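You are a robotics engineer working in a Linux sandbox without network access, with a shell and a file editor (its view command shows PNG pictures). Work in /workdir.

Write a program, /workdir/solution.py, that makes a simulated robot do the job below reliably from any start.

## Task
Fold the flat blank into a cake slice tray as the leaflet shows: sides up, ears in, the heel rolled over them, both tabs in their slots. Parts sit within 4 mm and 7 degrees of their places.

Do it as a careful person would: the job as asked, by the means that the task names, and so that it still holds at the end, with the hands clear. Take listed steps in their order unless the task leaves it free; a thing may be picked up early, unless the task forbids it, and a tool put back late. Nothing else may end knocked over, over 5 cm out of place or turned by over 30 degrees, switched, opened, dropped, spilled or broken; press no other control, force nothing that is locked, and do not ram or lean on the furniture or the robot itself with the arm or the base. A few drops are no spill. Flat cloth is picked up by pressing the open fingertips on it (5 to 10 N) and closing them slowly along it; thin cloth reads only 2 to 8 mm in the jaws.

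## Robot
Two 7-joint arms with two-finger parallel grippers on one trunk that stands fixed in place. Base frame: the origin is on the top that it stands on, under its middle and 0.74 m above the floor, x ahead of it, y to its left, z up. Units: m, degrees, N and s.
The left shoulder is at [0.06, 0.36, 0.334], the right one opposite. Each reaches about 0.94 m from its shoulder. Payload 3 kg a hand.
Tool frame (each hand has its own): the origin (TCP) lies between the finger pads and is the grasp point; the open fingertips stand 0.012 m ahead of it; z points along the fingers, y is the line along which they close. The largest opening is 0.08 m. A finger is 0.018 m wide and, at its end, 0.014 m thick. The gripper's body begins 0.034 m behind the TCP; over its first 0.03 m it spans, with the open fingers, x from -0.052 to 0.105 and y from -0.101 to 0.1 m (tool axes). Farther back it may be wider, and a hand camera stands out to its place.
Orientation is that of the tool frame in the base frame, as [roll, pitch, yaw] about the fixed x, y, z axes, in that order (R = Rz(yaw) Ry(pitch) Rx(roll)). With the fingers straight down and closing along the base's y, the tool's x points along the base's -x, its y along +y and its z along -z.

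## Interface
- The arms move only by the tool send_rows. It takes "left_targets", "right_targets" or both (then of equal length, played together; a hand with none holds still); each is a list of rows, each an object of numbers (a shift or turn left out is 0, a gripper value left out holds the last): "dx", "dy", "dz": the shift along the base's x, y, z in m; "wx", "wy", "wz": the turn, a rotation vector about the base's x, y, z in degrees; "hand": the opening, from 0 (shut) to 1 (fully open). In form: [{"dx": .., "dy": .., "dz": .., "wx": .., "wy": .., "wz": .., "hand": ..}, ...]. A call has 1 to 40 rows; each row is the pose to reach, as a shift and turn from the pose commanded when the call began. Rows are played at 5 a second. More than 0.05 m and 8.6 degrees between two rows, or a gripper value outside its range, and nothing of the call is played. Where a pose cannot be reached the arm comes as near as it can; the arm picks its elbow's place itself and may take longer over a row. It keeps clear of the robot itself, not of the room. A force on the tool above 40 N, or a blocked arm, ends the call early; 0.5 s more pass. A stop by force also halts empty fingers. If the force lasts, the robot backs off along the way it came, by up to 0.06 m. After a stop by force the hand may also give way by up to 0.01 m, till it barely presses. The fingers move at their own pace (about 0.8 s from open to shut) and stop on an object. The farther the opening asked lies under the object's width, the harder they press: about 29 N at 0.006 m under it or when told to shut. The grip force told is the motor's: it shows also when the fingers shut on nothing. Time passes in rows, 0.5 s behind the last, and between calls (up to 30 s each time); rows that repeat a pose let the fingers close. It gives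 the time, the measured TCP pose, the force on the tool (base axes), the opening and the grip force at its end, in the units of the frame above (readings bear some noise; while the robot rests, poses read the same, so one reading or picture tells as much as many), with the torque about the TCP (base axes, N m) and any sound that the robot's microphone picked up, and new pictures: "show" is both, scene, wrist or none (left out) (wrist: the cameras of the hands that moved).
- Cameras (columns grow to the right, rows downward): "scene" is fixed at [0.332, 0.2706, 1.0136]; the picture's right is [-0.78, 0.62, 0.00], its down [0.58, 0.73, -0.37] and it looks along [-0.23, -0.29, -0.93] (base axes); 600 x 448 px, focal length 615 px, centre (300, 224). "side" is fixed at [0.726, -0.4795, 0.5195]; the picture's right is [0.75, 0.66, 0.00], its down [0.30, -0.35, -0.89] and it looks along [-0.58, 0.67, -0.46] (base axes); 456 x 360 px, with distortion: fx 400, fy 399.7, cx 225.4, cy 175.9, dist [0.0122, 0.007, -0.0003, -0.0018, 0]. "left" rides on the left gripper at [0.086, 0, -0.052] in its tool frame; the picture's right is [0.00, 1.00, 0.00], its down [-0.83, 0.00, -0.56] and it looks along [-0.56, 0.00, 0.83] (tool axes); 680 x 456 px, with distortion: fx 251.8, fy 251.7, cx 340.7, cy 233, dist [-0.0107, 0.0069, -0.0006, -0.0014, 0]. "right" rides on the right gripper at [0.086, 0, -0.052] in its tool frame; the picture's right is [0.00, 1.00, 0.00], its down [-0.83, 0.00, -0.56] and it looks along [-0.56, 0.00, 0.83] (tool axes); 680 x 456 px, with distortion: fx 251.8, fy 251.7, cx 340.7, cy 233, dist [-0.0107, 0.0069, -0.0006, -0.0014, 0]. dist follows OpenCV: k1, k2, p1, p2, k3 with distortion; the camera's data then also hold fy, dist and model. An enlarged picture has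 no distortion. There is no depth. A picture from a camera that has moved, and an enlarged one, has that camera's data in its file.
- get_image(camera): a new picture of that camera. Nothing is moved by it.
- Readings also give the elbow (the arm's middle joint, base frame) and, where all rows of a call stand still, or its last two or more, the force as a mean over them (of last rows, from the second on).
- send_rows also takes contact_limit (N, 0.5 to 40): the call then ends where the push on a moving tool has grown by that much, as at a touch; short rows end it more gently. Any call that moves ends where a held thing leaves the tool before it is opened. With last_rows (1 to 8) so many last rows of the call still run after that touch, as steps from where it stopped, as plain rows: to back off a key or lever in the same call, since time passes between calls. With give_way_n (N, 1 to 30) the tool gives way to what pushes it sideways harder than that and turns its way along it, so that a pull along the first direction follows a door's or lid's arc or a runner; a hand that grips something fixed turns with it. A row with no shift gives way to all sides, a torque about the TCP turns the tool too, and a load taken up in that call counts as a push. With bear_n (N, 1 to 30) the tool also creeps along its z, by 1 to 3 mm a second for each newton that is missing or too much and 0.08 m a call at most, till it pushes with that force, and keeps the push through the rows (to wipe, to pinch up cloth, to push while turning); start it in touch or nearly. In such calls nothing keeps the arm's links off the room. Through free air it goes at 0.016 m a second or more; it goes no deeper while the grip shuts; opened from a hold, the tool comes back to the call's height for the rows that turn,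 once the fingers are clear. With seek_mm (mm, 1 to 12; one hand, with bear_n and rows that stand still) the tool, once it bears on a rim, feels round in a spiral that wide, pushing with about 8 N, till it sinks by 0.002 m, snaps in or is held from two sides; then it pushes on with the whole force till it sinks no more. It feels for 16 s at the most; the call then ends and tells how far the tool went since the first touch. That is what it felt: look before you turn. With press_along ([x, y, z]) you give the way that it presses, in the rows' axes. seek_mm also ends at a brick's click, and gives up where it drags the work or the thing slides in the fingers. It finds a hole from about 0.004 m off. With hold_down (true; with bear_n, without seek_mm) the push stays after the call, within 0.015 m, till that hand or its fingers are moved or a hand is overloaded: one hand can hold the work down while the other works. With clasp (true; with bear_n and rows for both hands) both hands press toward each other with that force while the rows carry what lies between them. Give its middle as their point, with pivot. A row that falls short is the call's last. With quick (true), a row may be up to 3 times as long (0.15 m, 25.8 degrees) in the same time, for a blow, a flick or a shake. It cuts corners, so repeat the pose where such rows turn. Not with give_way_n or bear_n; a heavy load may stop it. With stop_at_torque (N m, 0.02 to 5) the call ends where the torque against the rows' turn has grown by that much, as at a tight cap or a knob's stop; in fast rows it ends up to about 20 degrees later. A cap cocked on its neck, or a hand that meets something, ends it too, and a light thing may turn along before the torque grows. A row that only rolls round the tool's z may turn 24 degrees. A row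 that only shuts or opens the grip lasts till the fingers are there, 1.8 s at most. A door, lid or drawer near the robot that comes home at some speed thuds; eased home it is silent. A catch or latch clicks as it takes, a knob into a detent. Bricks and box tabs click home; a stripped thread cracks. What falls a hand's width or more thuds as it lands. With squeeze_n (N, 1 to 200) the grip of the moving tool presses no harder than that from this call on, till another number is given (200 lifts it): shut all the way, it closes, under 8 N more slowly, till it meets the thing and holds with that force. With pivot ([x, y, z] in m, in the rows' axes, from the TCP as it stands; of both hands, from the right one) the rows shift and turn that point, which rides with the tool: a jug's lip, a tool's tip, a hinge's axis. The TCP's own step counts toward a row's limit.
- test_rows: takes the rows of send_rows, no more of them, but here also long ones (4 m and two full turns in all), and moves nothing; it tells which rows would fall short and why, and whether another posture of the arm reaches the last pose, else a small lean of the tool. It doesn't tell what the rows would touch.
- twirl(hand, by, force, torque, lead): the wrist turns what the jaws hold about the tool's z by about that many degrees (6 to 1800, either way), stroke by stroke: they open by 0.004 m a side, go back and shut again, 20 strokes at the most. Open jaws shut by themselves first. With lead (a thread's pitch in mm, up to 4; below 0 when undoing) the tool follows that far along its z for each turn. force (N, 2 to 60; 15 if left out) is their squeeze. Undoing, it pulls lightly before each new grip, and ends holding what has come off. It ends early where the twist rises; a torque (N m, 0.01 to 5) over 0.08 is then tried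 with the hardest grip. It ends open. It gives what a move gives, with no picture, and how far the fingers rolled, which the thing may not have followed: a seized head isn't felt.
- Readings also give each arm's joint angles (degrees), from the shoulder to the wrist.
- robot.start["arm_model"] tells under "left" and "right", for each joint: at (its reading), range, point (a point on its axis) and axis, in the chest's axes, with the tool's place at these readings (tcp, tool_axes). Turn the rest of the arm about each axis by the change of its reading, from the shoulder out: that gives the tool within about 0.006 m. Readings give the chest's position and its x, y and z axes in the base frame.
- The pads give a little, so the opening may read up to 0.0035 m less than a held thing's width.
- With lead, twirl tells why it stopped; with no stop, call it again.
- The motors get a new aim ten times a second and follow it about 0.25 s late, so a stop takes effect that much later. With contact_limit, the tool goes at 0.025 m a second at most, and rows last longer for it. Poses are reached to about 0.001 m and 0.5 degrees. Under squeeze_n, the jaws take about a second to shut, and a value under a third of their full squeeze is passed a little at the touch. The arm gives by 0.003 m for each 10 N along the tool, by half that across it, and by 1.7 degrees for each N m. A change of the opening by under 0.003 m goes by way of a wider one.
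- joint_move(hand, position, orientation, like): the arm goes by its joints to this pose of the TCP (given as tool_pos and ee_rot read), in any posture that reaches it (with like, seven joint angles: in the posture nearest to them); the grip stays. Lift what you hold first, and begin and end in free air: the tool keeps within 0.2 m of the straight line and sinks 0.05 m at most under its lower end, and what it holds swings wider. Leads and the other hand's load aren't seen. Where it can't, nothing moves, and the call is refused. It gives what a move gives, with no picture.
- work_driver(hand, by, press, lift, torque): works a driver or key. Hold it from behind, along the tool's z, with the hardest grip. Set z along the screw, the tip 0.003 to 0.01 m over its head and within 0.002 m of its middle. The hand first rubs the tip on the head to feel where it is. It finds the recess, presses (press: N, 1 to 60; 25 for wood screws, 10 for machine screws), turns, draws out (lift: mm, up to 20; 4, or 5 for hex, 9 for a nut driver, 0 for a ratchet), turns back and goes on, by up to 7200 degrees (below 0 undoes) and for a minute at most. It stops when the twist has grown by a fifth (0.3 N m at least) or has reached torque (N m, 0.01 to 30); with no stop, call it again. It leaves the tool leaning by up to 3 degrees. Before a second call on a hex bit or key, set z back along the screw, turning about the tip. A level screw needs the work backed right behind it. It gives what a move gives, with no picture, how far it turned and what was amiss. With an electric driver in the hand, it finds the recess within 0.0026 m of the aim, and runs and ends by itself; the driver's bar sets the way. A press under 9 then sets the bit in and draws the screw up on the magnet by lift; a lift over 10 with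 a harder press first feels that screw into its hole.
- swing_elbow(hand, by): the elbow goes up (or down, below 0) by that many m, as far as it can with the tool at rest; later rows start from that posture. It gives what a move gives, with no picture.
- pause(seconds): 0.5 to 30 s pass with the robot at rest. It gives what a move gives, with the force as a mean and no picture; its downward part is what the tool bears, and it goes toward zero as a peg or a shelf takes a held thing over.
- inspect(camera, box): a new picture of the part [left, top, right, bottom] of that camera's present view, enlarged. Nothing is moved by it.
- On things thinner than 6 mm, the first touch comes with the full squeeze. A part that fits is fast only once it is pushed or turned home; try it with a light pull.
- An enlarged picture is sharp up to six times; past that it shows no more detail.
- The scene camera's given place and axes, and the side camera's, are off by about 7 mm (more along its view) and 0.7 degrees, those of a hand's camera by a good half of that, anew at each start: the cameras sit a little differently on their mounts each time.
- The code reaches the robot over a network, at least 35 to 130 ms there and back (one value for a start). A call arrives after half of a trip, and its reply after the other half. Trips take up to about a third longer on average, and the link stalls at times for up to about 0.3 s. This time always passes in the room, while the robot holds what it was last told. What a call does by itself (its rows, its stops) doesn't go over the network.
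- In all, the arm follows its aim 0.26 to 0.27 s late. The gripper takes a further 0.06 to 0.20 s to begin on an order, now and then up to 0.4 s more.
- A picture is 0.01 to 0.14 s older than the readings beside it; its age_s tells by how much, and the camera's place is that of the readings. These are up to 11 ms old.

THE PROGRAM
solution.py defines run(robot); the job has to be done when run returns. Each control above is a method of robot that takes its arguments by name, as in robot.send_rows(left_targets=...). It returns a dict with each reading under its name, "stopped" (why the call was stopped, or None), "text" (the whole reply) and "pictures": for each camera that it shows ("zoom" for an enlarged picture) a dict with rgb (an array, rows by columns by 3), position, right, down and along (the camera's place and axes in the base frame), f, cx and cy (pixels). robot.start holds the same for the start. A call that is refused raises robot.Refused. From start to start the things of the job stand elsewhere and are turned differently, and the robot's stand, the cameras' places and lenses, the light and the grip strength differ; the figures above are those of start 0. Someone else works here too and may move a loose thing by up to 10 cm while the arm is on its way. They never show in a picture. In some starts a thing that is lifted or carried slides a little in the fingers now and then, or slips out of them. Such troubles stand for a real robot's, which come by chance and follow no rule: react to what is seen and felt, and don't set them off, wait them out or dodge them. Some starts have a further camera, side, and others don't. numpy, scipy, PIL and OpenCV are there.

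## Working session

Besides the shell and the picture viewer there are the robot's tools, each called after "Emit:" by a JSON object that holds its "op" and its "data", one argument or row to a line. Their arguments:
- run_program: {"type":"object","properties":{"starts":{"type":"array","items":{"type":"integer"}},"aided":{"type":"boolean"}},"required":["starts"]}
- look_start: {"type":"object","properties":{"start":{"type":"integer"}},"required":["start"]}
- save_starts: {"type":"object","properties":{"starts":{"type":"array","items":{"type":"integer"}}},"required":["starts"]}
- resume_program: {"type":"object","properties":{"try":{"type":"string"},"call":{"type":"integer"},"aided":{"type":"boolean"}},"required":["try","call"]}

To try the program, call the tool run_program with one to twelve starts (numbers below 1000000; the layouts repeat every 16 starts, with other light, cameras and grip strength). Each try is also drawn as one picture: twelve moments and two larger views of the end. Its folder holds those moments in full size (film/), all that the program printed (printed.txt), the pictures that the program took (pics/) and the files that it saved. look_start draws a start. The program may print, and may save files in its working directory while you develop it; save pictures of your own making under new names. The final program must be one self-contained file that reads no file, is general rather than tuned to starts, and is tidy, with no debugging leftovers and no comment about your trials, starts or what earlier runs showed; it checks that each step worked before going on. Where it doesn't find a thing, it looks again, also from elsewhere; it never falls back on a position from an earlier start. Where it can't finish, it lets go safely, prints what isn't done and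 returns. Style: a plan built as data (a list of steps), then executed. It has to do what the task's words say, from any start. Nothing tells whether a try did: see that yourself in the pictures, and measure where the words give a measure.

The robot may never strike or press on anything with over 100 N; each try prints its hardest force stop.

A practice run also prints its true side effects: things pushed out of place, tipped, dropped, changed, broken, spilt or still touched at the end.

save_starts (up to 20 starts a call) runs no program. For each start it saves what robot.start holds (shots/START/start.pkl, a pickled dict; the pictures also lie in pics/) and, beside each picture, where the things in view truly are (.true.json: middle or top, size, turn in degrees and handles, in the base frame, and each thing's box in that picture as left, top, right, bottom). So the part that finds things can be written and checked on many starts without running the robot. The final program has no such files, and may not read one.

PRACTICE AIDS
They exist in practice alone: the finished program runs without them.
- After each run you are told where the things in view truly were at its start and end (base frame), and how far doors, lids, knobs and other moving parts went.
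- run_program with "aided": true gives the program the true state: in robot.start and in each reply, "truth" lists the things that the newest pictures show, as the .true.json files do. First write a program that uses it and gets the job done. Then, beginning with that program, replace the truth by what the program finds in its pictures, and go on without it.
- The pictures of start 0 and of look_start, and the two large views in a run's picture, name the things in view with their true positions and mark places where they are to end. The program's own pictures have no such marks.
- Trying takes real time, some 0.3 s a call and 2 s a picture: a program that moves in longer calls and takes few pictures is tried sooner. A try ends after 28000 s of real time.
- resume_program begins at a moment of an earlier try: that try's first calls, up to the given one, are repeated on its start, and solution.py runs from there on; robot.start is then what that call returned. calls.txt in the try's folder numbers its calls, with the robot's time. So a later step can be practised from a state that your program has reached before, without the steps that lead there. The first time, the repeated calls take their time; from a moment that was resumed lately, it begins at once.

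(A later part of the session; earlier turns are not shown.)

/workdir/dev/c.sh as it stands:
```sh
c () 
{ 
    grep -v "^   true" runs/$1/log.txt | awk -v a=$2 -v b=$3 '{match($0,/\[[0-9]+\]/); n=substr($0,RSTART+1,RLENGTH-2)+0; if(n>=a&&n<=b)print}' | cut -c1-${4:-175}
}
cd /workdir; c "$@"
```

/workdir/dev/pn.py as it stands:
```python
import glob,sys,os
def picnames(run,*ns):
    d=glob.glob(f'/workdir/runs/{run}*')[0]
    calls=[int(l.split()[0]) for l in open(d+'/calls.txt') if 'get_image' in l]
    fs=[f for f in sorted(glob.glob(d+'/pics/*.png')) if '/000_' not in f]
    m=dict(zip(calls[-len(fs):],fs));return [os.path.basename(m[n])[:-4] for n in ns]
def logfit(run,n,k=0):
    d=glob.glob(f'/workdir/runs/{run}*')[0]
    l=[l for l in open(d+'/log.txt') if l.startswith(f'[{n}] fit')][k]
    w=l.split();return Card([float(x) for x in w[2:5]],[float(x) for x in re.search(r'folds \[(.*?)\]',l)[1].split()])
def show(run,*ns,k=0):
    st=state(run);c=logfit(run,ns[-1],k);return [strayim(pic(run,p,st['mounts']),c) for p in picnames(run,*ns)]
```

```bash
cd /workdir; dev/c.sh 068_start9 187 187 200; dev/c.sh 068_start9 215 228 200; grep -h mounts runs/068_start9/log.txt; grep -h "agree [3-9]\.\|agree 2\." runs/06[2568]_start*/log.txt | cut -c1-200; cat dev/v.py
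```

```text
[187] fit 0.3423 0.0914 59.3 moved [-0.643 4.797] -1.4 folds [91 90 90 90 0 0 0] agree 0.31 49 stray 0.00 doubt 0.3 0.3 0.1 | err -0.2 3.4 1.3 true [91 91 87 88 0 1 0]
[187] fit 0.3422 0.0914 59.3 moved [-0.78 4.897] -1.4 folds [92 90 90 0 0 0 0] agree 0.33 53 stray 0.04 doubt 0.3 0.4 0.1 | err -0.3 3.5 1.3 true [91 91 87 88 0 1 0]
[187] fit 0.3422 0.0914 59.3 moved [-0.799 4.917] -1.3 folds [91 90 90 30 0 0 0] agree 0.33 52 stray 0.02 doubt 0.3 0.3 0.1 | err -0.3 3.5 1.3 true [91 91 87 88 0 1 0]
[187] fit 0.3422 0.0914 59.3 moved [-0.769 4.903] -1.4 folds [92 90 90 60 0 0 0] agree 0.35 57 stray 0.02 doubt 0.3 0.4 0.1 | err -0.3 3.5 1.3 true [91 91 87 88 0 1 0]
[187] fit 0.3423 0.0914 59.3 moved [-0.643 4.797] -1.4 folds [91 90 90 90 0 0 0] agree 0.31 49 stray 0.00 doubt 0.3 0.3 0.1 | err -0.2 3.4 1.3 true [91 91 87 88 0 1 0]
  [215] send r n2 p -73.8 -37.0 90.2 F 0.0 0.7 -0.4 g 80.0/0
  [216] send r n2 p -59.5 0.5 88.8 F 0.2 -0.3 -0.5 g 80.0/0
[218] fit 0.3391 0.0893 59.5 moved [ 0.125 -0.92 ] 0.5 folds [91 90 88 90 0 0 0] agree 0.36 49 stray 0.00 doubt 0.3 0.4 0.2 | err 0.2 2.9 0.5 true [91 90 87 88 0 1 0]
[218] fit 0.3388 0.0891 59.5 moved [-0.21 -0.76] 0.6 folds [91 90 88 0 0 0 0] agree 0.33 46 stray 0.04 doubt 0.3 0.4 0.1 | err -0.2 3.2 0.5 true [91 90 87 88 0 1 0]
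[218] fit 0.3388 0.0891 59.5 moved [-0.2 -0.688] 0.6 folds [91 90 88 30 0 0 0] agree 0.33 50 stray 0.02 doubt 0.3 0.4 0.1 | err -0.2 3.3 0.5 true [91 90 87 88 0 1 0]
[218] fit 0.3390 0.0890 59.4 moved [-0.178 -0.918] 0.4 folds [90 90 88 60 0 0 0] agree 0.33 49 stray 0.02 doubt 0.3 0.4 0.2 | err -0.1 2.8 0.4 true [91 90 87 88 0 1 0]
[218] fit 0.3391 0.0893 59.5 moved [ 0.125 -0.92 ] 0.5 folds [91 90 88 90 0 0 0] agree 0.36 49 stray 0.00 doubt 0.3 0.4 0.2 | err 0.2 2.9 0.5 true [91 90 87 88 0 1 0]
== [218] raise the heel wall t 895
[218] setup heel of 1: ease 20 merit 10 [0.339 0.089] 59 tip left 90 way 0 [[3, 20, 10, 154, -28, 7, -80], [67, 2, -9, 147, 1, 31, 88]] t 895
  [219] join r n0 p -80.1 0.1 140.3 F 0.2 0.0 0.3 g 80.0/0 q [64, 2, -6, 147, 0, 31, 88] dq 3
[221] fit 0.3389 0.0899 59.6 moved [0.395 0.543] 0.1 folds [91 89 88 90 0 0 0] agree 0.60 59 stray 0.00 doubt 0.3 0.3 0.1 | err 0.0 4.5 0.6 true [91 90 87 88 0 1 0]
  [222] send l n1 p 163.6 -4.1 14.5 F 0.1 -1.3 4.4 g 16.8/9
  [223] send l n5 p 163.2 -3.3 14.2 F -0.4 -0.1 3.7 g 43.7/0
  [224] send l n1 p 163.6 -4.1 14.1 F -0.3 0.3 8.4 g 43.8/0
  [225] send l n1 p 163.7 -4.4 14.0 F 1.0 -0.1 11.1 g 43.8/0
  [226] send l n1 p 163.9 -4.6 14.0 F 1.5 0.1 14.4 g 43.7/0
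[228] fit 0.3368 0.0909 58.4 moved [-0.137 2.275] -1.2 folds [70 73 87 90 0 0 0] agree 0.70 72 stray 0.06 doubt 0.2 0.5 0.2 | err 0.5 1.9 0.4 true [70 90 87 88 0 1 0]
[228] fit 0.3359 0.0914 59.4 moved [-0.192 3.391] -0.2 folds [72 70 89 90 0 0 0] agree 0.42 44 stray 0.10 doubt 0.3 0.4 0.2 | err 0.4 4.5 1.4 true [70 90 87 88 0 1 0]
[228] fit 0.3359 0.0919 59.2 moved [0.221 3.593] -0.3 folds [72 73 88 90 1 -1 1] agree 0.48 45 stray 0.10 doubt 0.3 0.5 0.2 | err 0.8 4.5 1.2 true [70 90 87 88 0 1 0]
[228] fit 0.3359 0.0914 59.2 moved [-0.265 3.351] -0.4 folds [72 85 88 90 0 3 -3] agree 0.50 52 stray 0.00 doubt 0.3 0.5 0.2 | err 0.4 4.2 1.2 true [70 90 87 88 0 1 0]
[228] fit 0.3360 0.0917 59.1 moved [0.071 3.37 ] -0.5 folds [72 66 88 90 0 10 -9] agree 0.42 47 stray 0.10 doubt 0.3 0.5 0.2 | err 0.7 4.1 1.1 true [70 90 87 88 0 1 0]
[228] fit 0.3372 0.0938 59.0 moved [2.498 3.466] -0.5 folds [71 65 88 90 2 48 7] agree 0.32 30 stray 0.15 doubt 0.4 0.5 0.2 | err 3.1 4.1 1.0 true [70 90 87 88 0 1 0]
[228] fit 0.3371 0.0939 59.0 moved [2.566 3.588] -0.6 folds [71 65 87 90 3 44 8] agree 0.32 30 stray 0.16 doubt 0.3 0.5 0.2 | err 3.2 4.2 1.0 true [70 90 87 88 0 1 0]
[228] fit 0.3370 0.0939 59.0 moved [2.479 3.629] -0.6 folds [71 65 88 90 4 49 8] agree 0.29 29 stray 0.16 doubt 0.4 0.5 0.2 | err 3.1 4.2 1.0 true [70 90 87 88 0 1 0]
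[228] fit 0.3373 0.0943 59.3 moved [2.982 3.572] -0.2 folds [71 66 88 90 47 60 42] agree 0.15 13 stray 0.17 doubt 0.5 0.9 0.4 | err 3.6 4.7 1.3 true [70 90 87 88 0 1 0]
[228] fit 0.3374 0.0939 59.2 moved [2.681 3.297] -0.4 folds [70 66 87 90 91 90 90] agree 0.18 16 stray 0.15 doubt 0.6 0.8 0.4 | err 3.3 4.2 1.2 true [70 90 87 88 0 1 0]
   mounts {'scene': [-1.28, -2.99, 5.14, 0.51, -0.52, -0.59], 'right': [1.53, -2.86, 2.16, 0.08, 0.23, -0.76], 'left': [0.39, -2.56, 1.92, -0.02, 0.15, -0.32], 'side': [0.7, 0.35, -1.95, 0.13, -0.16, -0.23]}
[23] fit 0.1529 0.1055 297.3 moved [-0.302 -4.69 ] 0.7 folds [0 0 0 0 0 0 0] agree 8.86 [ 0 2604 2216 1000 928 724 56 1328] stray 0.00 doubt 0.1 0.1 0.1 | err 0.2 -0.1 0.3 true [0 0 0 0 0 0 0]
[39] fit 0.1825 -0.0947 98.7 moved [-8.885 -4.901] 0.0 folds [0 0 0 0 0 0 0] agree 7.95 [ 0 1368 2596 560 1128 740 56 1504] stray 0.00 doubt 0.1 0.1 0.1 | err -0.1 0.7 -0.3 true [0 0 0 0 0 0 0]
[23] fit 0.2524 -0.0645 158.3 moved [ 6.811 -3.898] 0.3 folds [0 0 0 0 0 0 0] agree 8.42 [ 0 1396 1996 1196 1104 988 76 1660] stray 0.00 doubt 0.1 0.1 0.1 | err -1.1 -0.3 0.3 true [0 0 0 0 0 0 0]
[31] fit 0.1415 -0.0739 92.0 moved [1.5 4.991] -0.7 folds [0 0 0 0 0 0 0] agree 6.62 [ 4 1216 1872 756 864 664 48 1192] stray 0.00 doubt 0.1 0.1 0.1 | err 0.5 0.4 -0.0 true [0 0 0 0 0 0 0]
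[22] fit 0.1830 -0.0951 99.1 moved [6.601 6.358] 0.5 folds [0 0 0 0 0 0 0] agree 8.40 517 stray 0.00 doubt 0.1 0.2 0.1 | err -0.5 0.9 0.1 true [0 0 0 0 0 0 0]
[26] fit -0.0016 -0.1617 2.9 moved [-0.443 -1.1 ] 0.2 folds [0 0 0 0 0 0 0] agree 6.28 377 stray 0.01 doubt 0.2 0.3 0.1 | err -0.2 -0.3 -0.1 true [0 0 0 0 0 0 0]
[24] fit 0.1094 -0.0816 28.8 moved [-3.481 -6.209] 0.1 folds [0 0 0 0 0 0 0] agree 7.48 463 stray 0.00 doubt 0.2 0.2 0.1 | err -1.0 -0.0 -0.2 true [0 0 0 0 0 0 0]
[24] fit 0.1598 -0.0539 81.0 moved [0.445 1.915] -0.3 folds [0 0 0 0 0 0 0] agree 7.72 509 stray 0.00 doubt 0.1 0.1 0.1 | err -0.5 0.4 0.0 true [0 0 0 0 0 0 0]
[25] fit -0.0019 -0.1615 3.0 moved [-2.741 -0.811] 0.3 folds [0 0 0 0 0 0 0] agree 6.59 389 stray 0.00 doubt 0.2 0.3 0.1 | err -0.5 0.1 -0.0 true [0 0 0 0 0 0 0]
[22] fit 0.2514 -0.0646 158.1 moved [ 4.326 -0.54 ] 0.1 folds [0 0 0 0 0 0 0] agree 8.46 540 stray 0.00 doubt 0.1 0.1 0.1 | err -0.2 -0.1 0.1 true [0 0 0 0 0 0 0]
[21] fit 0.2455 0.0729 302.5 moved [-3.207 -8.903] 0.5 folds [0 0 0 0 0 0 0] agree 8.46 554 stray 0.00 doubt 0.1 0.1 0.1 | err -0.3 -0.5 0.5 true [0 0 0 0 0 0 0]
[24] fit 0.2191 -0.0469 113.8 moved [ 5.06 -7.318] -0.2 folds [0 0 0 0 0 0 0] agree 7.88 516 stray 0.00 doubt 0.1 0.1 0.1 | err -0.2 -0.7 -0.2 true [0 0 0 0 0 0 0]
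[25] fit 0.1918 0.1445 298.7 moved [7.326 0.898] 0.1 folds [0 0 0 0 0 0 0] agree 8.94 575 stray 0.00 doubt 0.2 0.1 0.1 | err 0.6 0.6 -0.3 true [0 0 0 0 0 0 0]
[22] fit 0.2513 -0.0644 158.2 moved [ 4.463 -0.081] -0.5 folds [0 0 0 0 0 0 0] agree 8.52 538 stray 0.00 doubt 0.1 0.1 0.1 | err -0.1 -0.2 0.2 true [0 0 0 0 0 0 0]
[26] fit 0.2782 -0.1657 125.1 moved [2.107 0.03 ] 0.4 folds [0 0 0 0 0 0 0] agree 8.01 491 stray 0.00 doubt 0.1 0.1 0.1 | err -0.0 0.2 0.1 true [0 0 0 0 0 0 0]
exec(open('/workdir/dev/study.py').read());exec(open('/workdir/src/c_card.py').read());exec(open('/workdir/src/d_vision.py').read())
import glob
def load(f):
    f=f.replace('.png','');p=json.load(open(f+'.json'));p['rgb']=cv2.imread(f+'.png')[:,:,::-1].copy();return p
def draw(view,card,k=1):
    im=cv2.resize(view.rgb[:,:,::-1].astype(np.uint8),None,fx=k,fy=k,interpolation=cv2.INTER_CUBIC)
    panel,P,n=view.silhouette(card)
    if len(P):
        px=view.project(moved(card.panels()[panel],P[:,None])[:,0]);off=view.edges(px,n,4)
        for p,o in zip(px,off): cv2.circle(im,tuple(np.int32((p+.5)*k*16-8)),20,(0,255,255) if abs(o)<1.5 else (0,0,255),-1,cv2.LINE_AA,4)
    return im
def sheet(ims,cols,W=640,name='a'):
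    H=int(W*.7);o=[]
    for im in ims:
        k=min(W/im.shape[1],H/im.shape[0]);im=cv2.resize(im,None,fx=k,fy=k,interpolation=cv2.INTER_AREA);c=np.zeros((H,W,3),np.uint8);c[:im.shape[0],:im.shape[1]]=im[:H,:W];o.append(c)
    while len(o)%cols:o.append(o[0]*0)
    cv2.imwrite(f'/workdir/view/{name}.png',np.vstack([np.hstack(o[i:i+cols]) for i in range(0,len(o),cols)]))
import pickle,base64
def state(run,n=None):
    fs=sorted(glob.glob(f'/workdir/runs/{run}*/state_*.txt'))
    f=fs[-1] if n is None else [x for x in fs if int(x[-7:-4])==n][0]
    return pickle.loads(base64.b64decode(open(f).read()))
def pic(run,name,mounts):
    f=glob.glob(f'/workdir/runs/{run}*/pics/{name}*.png')[0];return View(load(f),mounts[f.split('_')[-1][:-4]])
def strayim(v,c):
    im=draw(v,c);depth=cv2.distanceTransform(v.cover(c)[2::4,2::4].copy(),cv2.DIST_L2,3);band=(depth>3.5)&(depth<7)
    im[band&(v.green>.85)]=(255,0,255);return im
exec(open('/workdir/dev/pn.py').read())
```

```bash
cd /workdir; wc -l src/*.py; cat src/a_*.py src/b_*.py
```

```text
  102 src/a_geometry.py
  188 src/b_arm.py
   88 src/c_card.py
  185 src/d_vision.py
  103 src/e_hands.py
  213 src/f_plan.py
  153 src/g_rig.py
  540 src/h_job.py
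 1572 total
"""Folds the flat blank into a cake slice tray.

One hand holds the card down while the other lifts and creases each side. Then the tip hand pinches both
sides upright, and the heel hand turns the ears in, rolls the heel over them and presses the tabs home.
The blank's frame: origin in the middle of the heel crease, u toward the tip, v to the left, z up.
"""
import copy
import itertools
import re
from contextlib import suppress

import cv2
import numpy as np
from scipy.sparse import coo_matrix
from scipy.sparse.csgraph import dijkstra
from scipy.spatial.transform import Rotation

HANDS = ('left', 'right')
OTHER = {'left': 'right', 'right': 'left'}
X, Y, Z = np.eye(3)


class Trouble(Exception):
    """A step did not come out as it should; balked is the hand and the posture, if the robot would not go there."""

    def __init__(self, text, balked=None):
        super().__init__(text)
        self.balked = balked


class Stopped(Trouble):
    """A move was stopped on its way."""


class NoWay(Trouble):
    """A move could not be begun."""


# ---------------------------------------------------------------- poses

def unit(v):
    return np.asarray(v, float) / np.linalg.norm(v)


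def rot(axis, degrees):
    return Rotation.from_rotvec(unit(axis) * np.radians(degrees)).as_matrix()


def pose(p, R=np.eye(3)):
    T = np.eye(4)
    T[:3, :3], T[:3, 3] = R, p
    return T


def flat(x, y, yaw):
    """One pose on the table, or many."""
    T = np.zeros(np.shape(x) + (4, 4)) + np.eye(4)
    c, s = np.cos(np.radians(yaw)), np.sin(np.radians(yaw))
    T[..., 0, 0], T[..., 0, 1], T[..., 1, 0], T[..., 1, 1], T[..., 0, 3], T[..., 1, 3] = c, -s, s, c, x, y
    return T


def grid(*ranges):
    return np.stack(np.meshgrid(*ranges, indexing='ij'), axis=-1).reshape(-1, len(ranges))


def yaw_of(T):
    return np.degrees(np.arctan2(T[..., 1, 0], T[..., 0, 0]))


def about(point, axis, degrees):
    R = rot(axis, degrees)
    return pose(point - R @ point, R)


def shifted(T, d):
    return pose(d) @ T


def moved(T, points):
    """Points (n, 3) carried by one pose or by each of many."""
    return points @ np.swapaxes(T[..., :3, :3], -1, -2) + T[..., None, :3, 3]


def turn_between(A, B):
    return Rotation.from_matrix(B[:3, :3] @ A[:3, :3].T).as_rotvec()


def distance(A, B):
    return np.linalg.norm(A[:3, 3] - B[:3, 3]), np.degrees(np.linalg.norm(turn_between(A, B)))


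def dense(poses, step=.03, turn=8):
    """The straight way through the poses, in steps of at most that length and turn."""
    way = [poses[0]]
    for A, B in zip(poses, poses[1:]):
        d, a = distance(A, B)
        n = max(1, int(np.ceil(max(d / step, a / turn) - 1e-9)))
        way += [pose(A[:3, 3] + (B - A)[:3, 3] * i / n, Rotation.from_rotvec(turn_between(A, B) * i / n).as_matrix() @ A[:3, :3])
                for i in range(1, n + 1)]
    return way


# ---------------------------------------------------------------- the arms and the room

def chain(*capsules):
    """Spheres (x, y, z, r) along capsules (one end, other end, r)."""
    spheres = []
    for a, b, r in capsules:
        n = int(np.ceil(np.linalg.norm(np.subtract(b, a)) / r)) + 1
        spheres += [[*p, r] for p in np.linspace(a, b, n)]
    return np.array(spheres)


def placed(T, spheres):
    P = moved(T, spheres[:, :3])
    return np.concatenate([P, np.broadcast_to(spheres[:, 3:], P.shape[:-1] + (1,))], axis=-1)


def apart(A, B):
    """Least distance between two sets of spheres, for each leading index."""
    a, b = A[..., :3], B[..., :3]
    square = (a * a).sum(-1)[..., :, None] + (b * b).sum(-1)[..., None, :] - 2 * a @ np.swapaxes(b, -1, -2)
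    return (np.sqrt(np.maximum(square, 0)) - A[..., :, None, 3] - B[..., None, :, 3]).min(axis=(-1, -2))


def off_capsules(spheres, capsules):
    least = np.inf
    for a, b, r in capsules:
        d, e = spheres[..., :3] - a, np.subtract(b, a)
        d = d - np.clip(d @ e / (e @ e), 0, 1)[..., None] * e
        least = np.minimum(least, (np.sqrt((d * d).sum(-1)) - spheres[..., 3]).min(-1) - r)
    return least


HAND = chain(((0, 0, -.15), (0, 0, -.135), .045), ((0, -.07, -.128), (0, .07, -.128), .025),
             ((0, -.082, -.056), (0, .082, -.056), .023), ((0, -.08, -.09), (0, .08, -.09), .025),
             ((-.036, 0, -.06), (-.036, 0, -.072), .02), ((.045, 0, -.088), (.06, 0, -.082), .015),
             ((.089, 0, -.069), (.089, 0, -.069), .02), ((0, -.045, -.005), (0, .045, -.005), .016))
POLE = (((0, 0, .01), (0, 0, .04), .05), ((-.07, 0, .1), (.05, 0, .1), .03), ((-.08, 0, .09), (-.08, 0, .1), .036),
        ((0, 0, .1), (-.18, 0, .85), .022), ((-.12, 0, .88), (-.08, 0, .88), .06))


class Arm:
    """Kinematics and outline of one arm; q is an array (..., 7) of joint angles in radians."""

    def __init__(self, model, chest, hand):
        self.at = np.radians(model['at'])
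        self.lo, self.hi = np.radians(np.array(model['range']).T)
        self.points = np.array(model['point']) + chest
        self.axes = np.array([unit(a) for a in model['axis']])
        self.skew = np.cross(np.eye(3), self.axes[:, None])
        self.tool = pose(np.array(model['tcp']) + chest, Rotation.from_matrix(np.array(model['tool_axes']).T).as_matrix())
        s, (x, y, _) = -1 if hand == 'left' else 1, self.points[0]
        upright = {1: chain(((0, -.078, 0), (0, .078, 0), .06), ((0, 0, .06), (0, 0, .22), .06)),
                   2: chain(((.04, .015 * s, .27), (.0825, .03 * s, .316), .06)),
                   3: chain(((.0825, -.06, .316), (.0825, .06, .316), .055), ((.055, -.02 * s, .35), (0, 0, .42), .056)),
                   4: chain(((0, .01 * s, .48), (0, .01 * s, .48), .056), ((0, .04 * s, .52), (0, .08 * s, .59), .038),
                            ((0, .085 * s, .62), (0, .08 * s, .7), .046)),
                   5: chain(((0, .04 * s, .7), (0, 0, .7), .05), ((-.044, 0, .7), (-.044, 0, .7), .048),
                            ((-.088, 0, .675), (-.088, 0, .76), .046))}
        zero = self.links(np.zeros(7))
        self.parts = {k: placed(np.linalg.inv(zero[k]) @ pose(self.points[0]), S) for k, S in upright.items()}
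        self.parts[6] = placed(self.tool, HAND)
        self.upper, self.wrist = (sum(len(self.parts[k]) for k in range(1, last)) for last in (3, 5))
        self.stand = (((x - .08, y, -.04), (x - .02, y, -.04), .094), ((x - .04, y, .06), (x, y, .06), .075),
                      ((x, y, .08), (x, y, .3), .068))
        self.foot = (((x, y, 0), (x, y, .12), .111), ((x - .1, y, .06), (x, y, .06), .11))     # no hand is let in here
        self.shoulder = (((x, y - .08, .334), (x, y + .08, .334), .074),)
        self.balked = np.zeros((0, 7))              # postures that the robot would not take or go on from
        self.inward = unit([.5, s, 0])
        self.library = self.gather()
        self.parked = self.solve(np.radians([[0, -30, 0, 130, 0, 70, 0]]), pose([.4, y, .47], rot(Y, 180)), 30)[0][0]

    def links(self, q):
        d = (q - self.at)[..., None, None]
        R = np.eye(3) + np.sin(d) * self.skew + (1 - np.cos(d)) * (self.skew @ self.skew)
        E = np.zeros(q.shape + (4, 4))
        E[..., :3, :3], E[..., 3, 3] = R, 1
        E[..., :3, 3] = self.points - (R @ self.points[..., None])[..., 0]
        for i in range(1, 7):
            E[..., i, :, :] = E[..., i - 1, :, :] @ E[..., i, :, :]
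        return E

    def place(self, q):
        return self.links(q)[..., 6, :, :] @ self.tool

    def spheres(self, q):
        E = self.links(q)
        return np.concatenate([placed(E[..., k, :, :], S) for k, S in self.parts.items()], axis=-2)

    def margin(self, q):
        return np.degrees(np.minimum(q - self.lo, self.hi - q).min(axis=-1))

    def solve(self, q, T, rounds=6):
        """The least joint motion from each q (n, 7) to its pose T, as the rows move the arm, and whether it gets there."""
        q, T = q.copy(), np.broadcast_to(T, (len(q), 4, 4))
        busy = np.arange(len(q))
        for i in range(rounds + 1):
            if not len(busy):
                break
            E = self.links(q[busy])
            C = E[:, 6] @ self.tool
            turn = Rotation.from_matrix(T[busy, :3, :3] @ C[:, :3, :3].transpose(0, 2, 1)).as_rotvec()
            e = np.c_[T[busy, :3, 3] - C[:, :3, 3], turn]
            off = np.linalg.norm(e, axis=1) > 5e-4
            busy, E, C, e = busy[off], E[off], C[off], e[off]
            if i < rounds:
                a = (E[..., :3, :3] @ self.axes[..., None])[..., 0]
                p = (E[..., :3, :3] @ self.points[..., None])[..., 0] + E[..., :3, 3]
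                J = np.concatenate([np.cross(a, C[:, None, :3, 3] - p), a], axis=2)
                d = (J @ np.linalg.solve(J.transpose(0, 2, 1) @ J + 1e-5 * np.eye(6), e[..., None]))[..., 0]
                d *= np.minimum(1, .4 / (np.abs(d).max(axis=1, keepdims=True) + 1e-9))
                q[busy] = np.clip(q[busy] + d, self.lo, self.hi)
        return q, ~np.isin(np.arange(len(q)), busy)

    def gather(self):
        """Clearly different postures with the fingers down near the table, for each distance from the shoulder."""
        library, random = {}, np.random.default_rng(0)
        for d in (.17, .2, .23, .26, .29, .33, .4, .48, .58):
            T = pose(self.points[0] * [1, 1, 0] + self.inward * d + .03 * Z, rot(X, 180))
            seeds = self.lo + (self.hi - self.lo) * random.uniform(.05, .95, (700, 7))
            q, there = self.solve(np.r_[seeds, seeds], np.repeat([T, T @ flat(0, 0, 180)], len(seeds), axis=0), 30)
            q, found = q[there & (q[:, 1] > 0)], []
            ease = np.minimum(q - self.lo, self.hi - q)[:, 1:6].min(axis=1)
            for p in q[np.argsort(-ease)][:np.sum(ease > .05)]:
                if all(np.abs(p - other)[1:6].max() > .3 for other in found):
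                    found.append(p)
            library[d] = np.array(found).reshape(-1, 7)
        return library

    def postures(self, T):
        """Postures that reach the poses T (n, 4, 4): for each the index of its pose, and the postures."""
        def bearing(T):
            d = T[..., :3, 3] - self.points[0]
            return np.arctan2(d[..., 1], d[..., 0])

        radii = np.array(list(self.library))
        nearest = np.abs(np.linalg.norm((T[:, :3, 3] - self.points[0])[:, :2], axis=1)[:, None] - radii).argmin(axis=1)
        owner = np.concatenate([[i] * len(self.library[radii[k]]) for i, k in enumerate(nearest)]).astype(int)
        q = np.vstack([self.library[radii[k]] for k in nearest])
        q[:, 0] += (bearing(T[owner]) - bearing(self.place(q))) * self.axes[0, 2]
        q[:, 6] -= np.radians(yaw_of(T[owner]) - yaw_of(self.place(q))) * np.sign(self.axes[6] @ self.tool[:3, 2])
        q[:, [0, 6]] = (q[:, [0, 6]] + np.pi) % (2 * np.pi) - np.pi
        within = self.margin(q) > -5
        q, there = self.solve(q[within], T[owner[within]])
        return owner[within][there], q[there]


class Room:
    """What the arms and the card have to keep clear of."""

    LEAFLET = (.21, .193, .265, np.radians(30))     # half width, depth, height, lean
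    SIDE, REAR, FRONT = .5, -.2, .52                # walls may stand this near

    def __init__(self, arms):
        self.arms = arms
        self.leaflet = None                         # the middle of its front edge, x pointing behind it
        self.table = [-.04, .12]                    # the table reaches at least from and to these x

    def note_on_table(self, P):
        self.table = [min(self.table[0], P[:, 0].min()), max(self.table[1], P[:, 0].max())]

    def on_table(self, P):
        return np.minimum(P[..., 0] - self.table[0], self.table[1] - P[..., 0]).min(-1)

    def off_leaflet(self, S):
        half, depth, height, lean = self.LEAFLET
        if self.leaflet is None:
            return (S[..., 2] - S[..., 3]).min(-1) - height
        P = (S[..., :3] - self.leaflet[:3, 3]) @ self.leaflet[:3, :3]
        face = np.maximum(P @ [-np.cos(lean), 0, np.sin(lean)], np.maximum(P[..., 2] - height, P[..., 0] - depth))
        side = np.abs(P[..., 1]) - half
        return (np.where((face > 0) & (side > 0), np.hypot(face, side), np.maximum(face, side)) - S[..., 3]).min(-1) - .003

    def gaps(self, S, hand=None):
        """Distances from the spheres of that whole arm, of either hand (True) or of the card to the leaflet, the walls and the robot."""
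        x, y, _, r = np.moveaxis(S[..., 4 * (hand in HANDS):, :], -1, 0)
        walls = (np.min([x - self.REAR, max(self.FRONT, self.table[1]) - x, self.SIDE - np.abs(y)], axis=0) - r).min(-1)
        robot = off_capsules(S, POLE)
        for name, arm in self.arms.items():
            if name == hand:
                robot = np.min([robot, off_capsules(S[..., arm.upper:, :], arm.stand + arm.foot),
                                apart(S[..., :arm.upper, :], S[..., arm.wrist:, :])], axis=0)
            else:
                robot = np.minimum(robot, off_capsules(S, arm.stand + (arm.foot + arm.shoulder if hand else ())))
        return [self.off_leaflet(S), walls, robot]

    def clear(self, S, hand=None):
        return np.min(self.gaps(S, hand), axis=0)
```

```bash
cd /workdir; cat src/c_*.py src/d_*.py
```

```text
# ---------------------------------------------------------------- the card

LENGTH, HALF, WALL, THICK = .175, .056, .06, .002
SLANT = np.degrees(np.arctan2(HALF, LENGTH))
FLAP = .124                                         # from the heel crease to the ends of the tabs
FOLDS = ('left side', 'right side', 'left ear', 'right ear', 'heel wall', 'wall top', 'inner wall')
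FOLDED = np.array([90, 90, 90 + SLANT, 90 + SLANT, 90, 90, 90])


def side_frame(k):
    """At the heel's left (k = 1) or right corner: x along the side's crease to the tip, k times y outward."""
    return flat(0, k * HALF, -k * SLANT)


def cut_panels():
    """The panels of the flat blank: outline, the panel it hangs on, and its crease (a point, an axis)."""
    def outline(points, T=np.eye(4), k=1):
        return moved(T, np.c_[points, np.full(len(points), THICK / 2)] * [1, k, 1])

    def mirrored(*points):
        return outline(list(points) + [(u, -v) for u, v in points[::-1]])

    side = [(.002, 0), (.1837, 0), (.1835, .062), (.002, .0612)]
    ear = [(.002, .0032), (.002, .0597), (-.0274, .0577), (-.0452, .0477), (-.0452, .0032)]
    corner = {k: moved(side_frame(k), np.array([[.002, k * .0012, 0]]))[0, :2] for k in (1, -1)}
    panels = [(outline([(0, HALF), (LENGTH, 0), (0, -HALF)]), None, None, None)]
    panels += [(outline(side, side_frame(k), k), 0, corner[k], k * side_frame(k)[:3, 0]) for k in (1, -1)]
    panels += [(outline(ear, side_frame(k), k), i, corner[k], side_frame(k)[:3, 1]) for i, k in ((1, 1), (2, -1))]
    panels += [(mirrored((0, .0572), (-.0605, .0572)), 0, [0, 0], Y),
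               (mirrored((-.0605, .053), (-.065, .053)), 5, [-WALL, 0], Y),
               (mirrored((-.065, .0527), (-FLAP, .0342)), 6, [-.065, 0], Y)]
    return panels


def rim(outline, spacing):
    """Points round a flat convex outline, and at each the direction that points out of it."""
    points, outward = [], []
    for a, b in zip(outline, np.roll(outline, -1, axis=0)):
        n = int(np.linalg.norm(b - a) / spacing)
        out = unit(np.cross(b - a, np.cross(b - a, outline.mean(axis=0) - a)))
        points += [a + (b - a) * (i + .5) / n for i in range(n)]
        outward += [out] * n
    return np.reshape(points, (-1, 3)), np.reshape(outward, (-1, 3))


PANELS = cut_panels()
FACES = np.outer([.5, -.5], THICK * Z)


class Card:
    """The card's place (x, y, yaw) and the angles of its folds."""

    def __init__(self, place, folds=(0,) * 7):
        self.state = np.r_[place, folds].astype(float)

    @property
    def frame(self):
        return flat(*self.state[:3])

    @property
    def folds(self):
        return self.state[3:]

    def put(self, T):
        self.state[:3] = T[0, 3], T[1, 3], yaw_of(T)

    def panels(self, T=None):
        """The pose of each panel."""
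        poses = [self.frame if T is None else T]
        for (_, parent, point, axis), angle in zip(PANELS[1:], self.folds):
            poses.append(poses[parent] @ about(np.r_[point, THICK / 2], axis, angle))
        return np.array(poses)

    def rims(self, spacing):
        """Points round the panels, but not on flat creases, and their outward directions, in the blank's frame."""
        parts = [(T, *rim(panel[0], spacing)) for T, panel in zip(self.panels(np.eye(4)), PANELS)]
        P, out = np.vstack([moved(T, P) for T, P, _ in parts]), np.vstack([N @ T[:3, :3].T for T, _, N in parts])
        between = P[None] - P[:, None]
        facing = (out @ out.T < -.9) & (np.abs((between * out[:, None]).sum(-1)) < .012)
        free = ~(facing & (np.linalg.norm(between, axis=-1) < spacing)).any(axis=1)
        return P[free], out[free]

    def dots(self):
        """The card's rims and corners as spheres without size, in the blank's frame."""
        P = np.vstack([self.rims(.03)[0]] + [moved(T, panel[0]) for T, panel in zip(self.panels(np.eye(4))[1:], PANELS[1:])])
        return np.c_[P, np.zeros(len(P))]


# ---------------------------------------------------------------- seeing

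class View:
    """A picture, with a map of where it shows the green top; mount is the error of its camera's given place."""

    def __init__(self, picture, mount):
        self.picture, self.mount = picture, mount
        self.camera = pose(picture['position'], np.array([picture[k] for k in ('right', 'down', 'along')]).T)
        self.rgb = np.asarray(picture['rgb'], np.float32)
        r, g, _ = cv2.split(cv2.GaussianBlur(self.rgb, (0, 0), 1))
        hue = (g - r) / (g + r + 20)
        top = np.median(hue[hue > .07]) if np.mean(hue > .07) > .02 else .2
        self.green = np.clip((hue - top) / .07 + 1.45, 0, 1).astype(np.float32)

    def adrift(self):
        """The same view with a mount of its own, which a fit may change."""
        view = copy.copy(self)
        view.mount = self.mount.copy()
        return view

    def project(self, P, mount=None):
        """Pixels of the points P; far outside the picture for points that it can't show."""
        mount, p = self.mount if mount is None else mount, self.picture
        C = self.camera @ pose(mount[:3], Rotation.from_rotvec(mount[3:], degrees=True).as_matrix())
        d = (P - C[:3, 3]) @ C[:3, :3]
        x, y = (d[..., i] / np.maximum(d[..., 2], 1e-4) for i in (0, 1))
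        k1, k2, p1, p2, k3 = p['dist'] if p.get('dist') is not None else np.zeros(5)
        r, a, b = np.minimum(x * x + y * y, 3.5), np.clip(x, -2, 2), np.clip(y, -2, 2)
        x, y = x * k + 2 * p1 * a * b + p2 * (r + 2 * a * a), y * k + p1 * (r + 2 * b * b) + 2 * p2 * a * b
        return np.stack([p['cx'] - .5 + p['f'] * x, p['cy'] - .5 + (p.get('fy') or p['f']) * y], axis=-1)

    def shows(self, px, border=0):
        return ((px > border) & (px < np.array(self.green.shape[::-1]) - 1 - border)).all(axis=-1)

    def green_at(self, P):
        """1 where the points P lie on green, 0 where on something else, NaN outside the picture."""
        px = self.project(P)
        shown = self.shows(px)
        i = np.where(shown[..., None], px + .5, 0).astype(int)
        return np.where(shown, self.green[i[..., 1], i[..., 0]], np.nan)

    def cover(self, card):
        """What the card covers of this picture, at four times its size."""
        mask = np.zeros(np.multiply(self.green.shape, 4), np.uint8)
        for T, (outline, *_) in zip(card.panels(), PANELS):
            corners = self.project(moved(T, np.vstack([np.r_[outline, rim(outline, .02)[0]] + f for f in FACES])))
            corners = corners[np.abs(corners).max(axis=1) < 6000]
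            if len(corners):
                cv2.fillConvexPoly(mask, cv2.convexHull(np.int32(corners * 4 + 2)), 1)
        return mask

    def silhouette(self, card):
        """Points of the card that lie on its outline in this picture: panel, place in the flat blank, outward normal."""
        mask, found = self.cover(card), []
        for i, (T, (outline, *_)) in enumerate(zip(card.panels(), PANELS)):
            P, out = rim(outline, .004)
            for f in FACES:
                px = self.project(moved(T, P + f))
                along = self.project(moved(T, P + f + 1e-4 * np.cross(out, Z))) - px
                normal = along[:, ::-1] * [1, -1] / (np.linalg.norm(along, axis=1, keepdims=True) + 1e-9)
                found += [np.c_[np.full(len(P), i), P + f, px, sign * normal] for sign in (1, -1)]
        found = np.vstack(found)
        found = found[self.shows(found[:, 4:6], 8)]
        for step, covered in ((.6, 0), (2.5, 0), (5, 0), (-1, 1)):
            i = np.int32((found[:, 4:6] + step * found[:, 6:]) * 4 + 2)
            found = found[mask[i[:, 1], i[:, 0]] == covered]
        return found[:, 0].astype(int), found[:, 1:4], found[:, 6:]

    def edges(self, px, normal, reach):
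        """From each pixel along its normal, the nearest step from something else out to green: how far, or NaN."""
        def sample(image, offsets):
            at = (px[:, None] + offsets[..., None] * normal[:, None]).astype(np.float32)
            return cv2.remap(image, at[..., 0], at[..., 1], cv2.INTER_LINEAR, borderMode=cv2.BORDER_REPLICATE)

        steps = np.arange(-reach - 2, reach + 2.1, .5)
        g = sample(self.green, steps)
        rising = (g[:, 4:-5] < .5) & (g[:, 5:-4] >= .5) & (g[:, :-9] < .3) & (g[:, 9:] > .7)
        rough = steps[4:-5][np.where(rising, np.abs(steps[4:-5]), np.inf).argmin(axis=1)] + .25
        colour = sample(self.rgb, rough[:, None] + np.arange(-2.5, 2.6, .5))
        change = colour[:, -1] - colour[:, 0]
        share = ((colour - colour[:, :1]) @ change[..., None])[..., 0] / ((change ** 2).sum(-1)[:, None] + 1e-6)
        fine = rough + 2.75 - .5 * np.clip(share, 0, 1).sum(axis=1)
        return np.where(rising.any(axis=1), np.where(np.abs(fine - rough) < 1.2, fine, rough), np.nan)


def search(views, rims, places, width):
    """Of the places (x, y, yaw), where a thing with these rims best shows against the green: place and score."""
    P, out = rims

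    def scores(places, width):
        c, s = np.cos(np.radians(places[:, 2:])), np.sin(np.radians(places[:, 2:]))
        sides = [np.stack(np.broadcast_arrays(places[:, :1] + c * Q[:, 0] - s * Q[:, 1],
                                              places[:, 1:2] + s * Q[:, 0] + c * Q[:, 1], Q[:, 2]), axis=-1)
                 for Q in (P - width * out, P + width * out)]
        inside, outside = (np.array([view.green_at(Q) for view in views]) for Q in sides)
        return np.nan_to_num(outside * (1 - inside)).max(axis=0).mean(axis=1) - np.nan_to_num(inside).max(axis=0).mean(axis=1)

    rough = np.concatenate([scores(part, width) for part in np.array_split(places, len(places) // 3000 + 1)])
    near = grid(np.linspace(-1, 1, 7) * width, np.linspace(-1, 1, 7) * width, np.linspace(-4, 4, 7))
    places = (places[np.argsort(-rough)[:30], None] + near).reshape(-1, 3)
    fine = (scores(places, width) + scores(places, width / 2) + scores(places, width / 4) / 2) / 2.5
    return places[fine.argmax()], fine.max()


def fit(views, card, doubt, mounts, play, reaches=(14, 7, 3, 2)):
    """Fits the card's state and the listed mounts to the outlines in the views; doubt and play: how far they may be off.

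    Gives the card, what doubt is left, and the outline that agrees: its length in m and the patches of picture that it crosses.
    """
    guess, scale = np.r_[(card.state, *mounts)], np.r_[doubt, np.tile(np.repeat(play, 3), len(mounts))]
    x = np.zeros(len(guess))

    def unpack(x):
        state = guess + x * scale
        return Card(state[:3], state[3:10]), {id(m): part for m, part in zip(mounts, state[10:].reshape(-1, 6))}

    def pixels(view, poses, fitted, panel, P):
        return view.project(moved(poses[panel], P[:, None])[:, 0], fitted.get(id(view.mount)))

    def misses(x):
        card, fitted = unpack(x)
        poses = card.panels()
        return np.concatenate([((pixels(view, poses, fitted, panel, P) - aim) * normal).sum(axis=1)
                               for view, panel, P, normal, aim in matches])

    for reach in reaches:
        card, matches = unpack(x)[0], []
        for view in views:
            panel, P, normal = view.silhouette(card)
            if len(P):
                px = pixels(view, card.panels(), {}, panel, P)
                off = view.edges(px, normal, reach)
                matches.append((view, *(a[~np.isnan(off)] for a in (panel, P, normal, px + off[:, None] * normal))))
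        if not matches:
            return card, np.array(doubt), 0, 0
        for _ in range(4):
            miss = misses(x)
            J = np.column_stack([(misses(x + step) - miss) / 1e-3 for step in 1e-3 * np.eye(len(x))])
            weight = .3 / (1 + (miss / (reach / 3)) ** 2)
            stiffness = J.T @ (weight[:, None] * J) + np.eye(len(x))
            x = x - np.linalg.solve(stiffness, J.T @ (weight * miss) + x)
        for mount in mounts:
            mount[:] = unpack(x)[1][id(mount)]
    patches = np.vstack([np.c_[np.full(len(match[4]), i), match[4] // 12] for i, match in enumerate(matches)])[np.abs(misses(x)) < 1.5]
    left = np.sqrt(np.diag(np.linalg.inv(stiffness))) * scale
    return unpack(x)[0], left[:10], .004 * len(patches), len(np.unique(patches, axis=0))


def stray(views, card):
    """The share of a band just inside the card's outline where the views show green instead."""
    green = []
    for view in views:
        depth = cv2.distanceTransform(view.cover(card)[2::4, 2::4].copy(), cv2.DIST_L2, 3)
        inset = max(3.5, .003 * view.picture['f'] / view.camera[2, 3])
        green += list(view.green[(depth > inset) & (depth < 2 * inset)] > .85)
    return np.mean(green) if green else 1


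def find_card(views, card, nearby=False):
    """Searches each view for the card, folded as it is believed to be, nearby or anywhere: the best place and its score."""
    P, out = card.rims(.03)
    middle = P.mean(axis=0) * [1, 1, 0]
    places = grid(np.arange(-.08, .45, .014), np.arange(-.35, .35, .014), np.arange(0, 360, 6))
    if nearby:
        near = np.linspace(-.06, .06, 13)
        places = grid(near, near, np.arange(-28, 29, 4)) + np.r_[moved(card.frame, middle[None])[0, :2], card.state[2]]
    place, score = max((search([view], (P - middle, out), places, .012) for view in views), key=lambda found: found[1])
    T = flat(*place) @ pose(-middle)
    return np.array([T[0, 3], T[1, 3], place[2]]), score


def find_leaflet(views):
    """The pose of the middle of the leaflet's front edge, x pointing behind it, and how well it shows."""
    half, _, _, lean = Room.LEAFLET
    up = np.array([np.sin(lean), 0, np.cos(lean)])
    P = np.array([y * Y for y in np.linspace(.02 - half, half - .02, 16)] +
                 [k * half * Y + h * up for k in (1, -1) for h in np.linspace(.02, .06, 8)])
    out = np.array([-X] * 16 + [Y] * 8 + [-Y] * 8)
    places = np.r_[grid(np.arange(.2, .6, .016), np.arange(-.35, .35, .016), np.arange(-32, 33, 4)),
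                   grid(np.arange(-.3, -.03, .016), np.arange(-.35, .35, .016), np.arange(148, 213, 4))]
    place, score = search(views, (P, out), places, .016)
    return flat(*place), score
```

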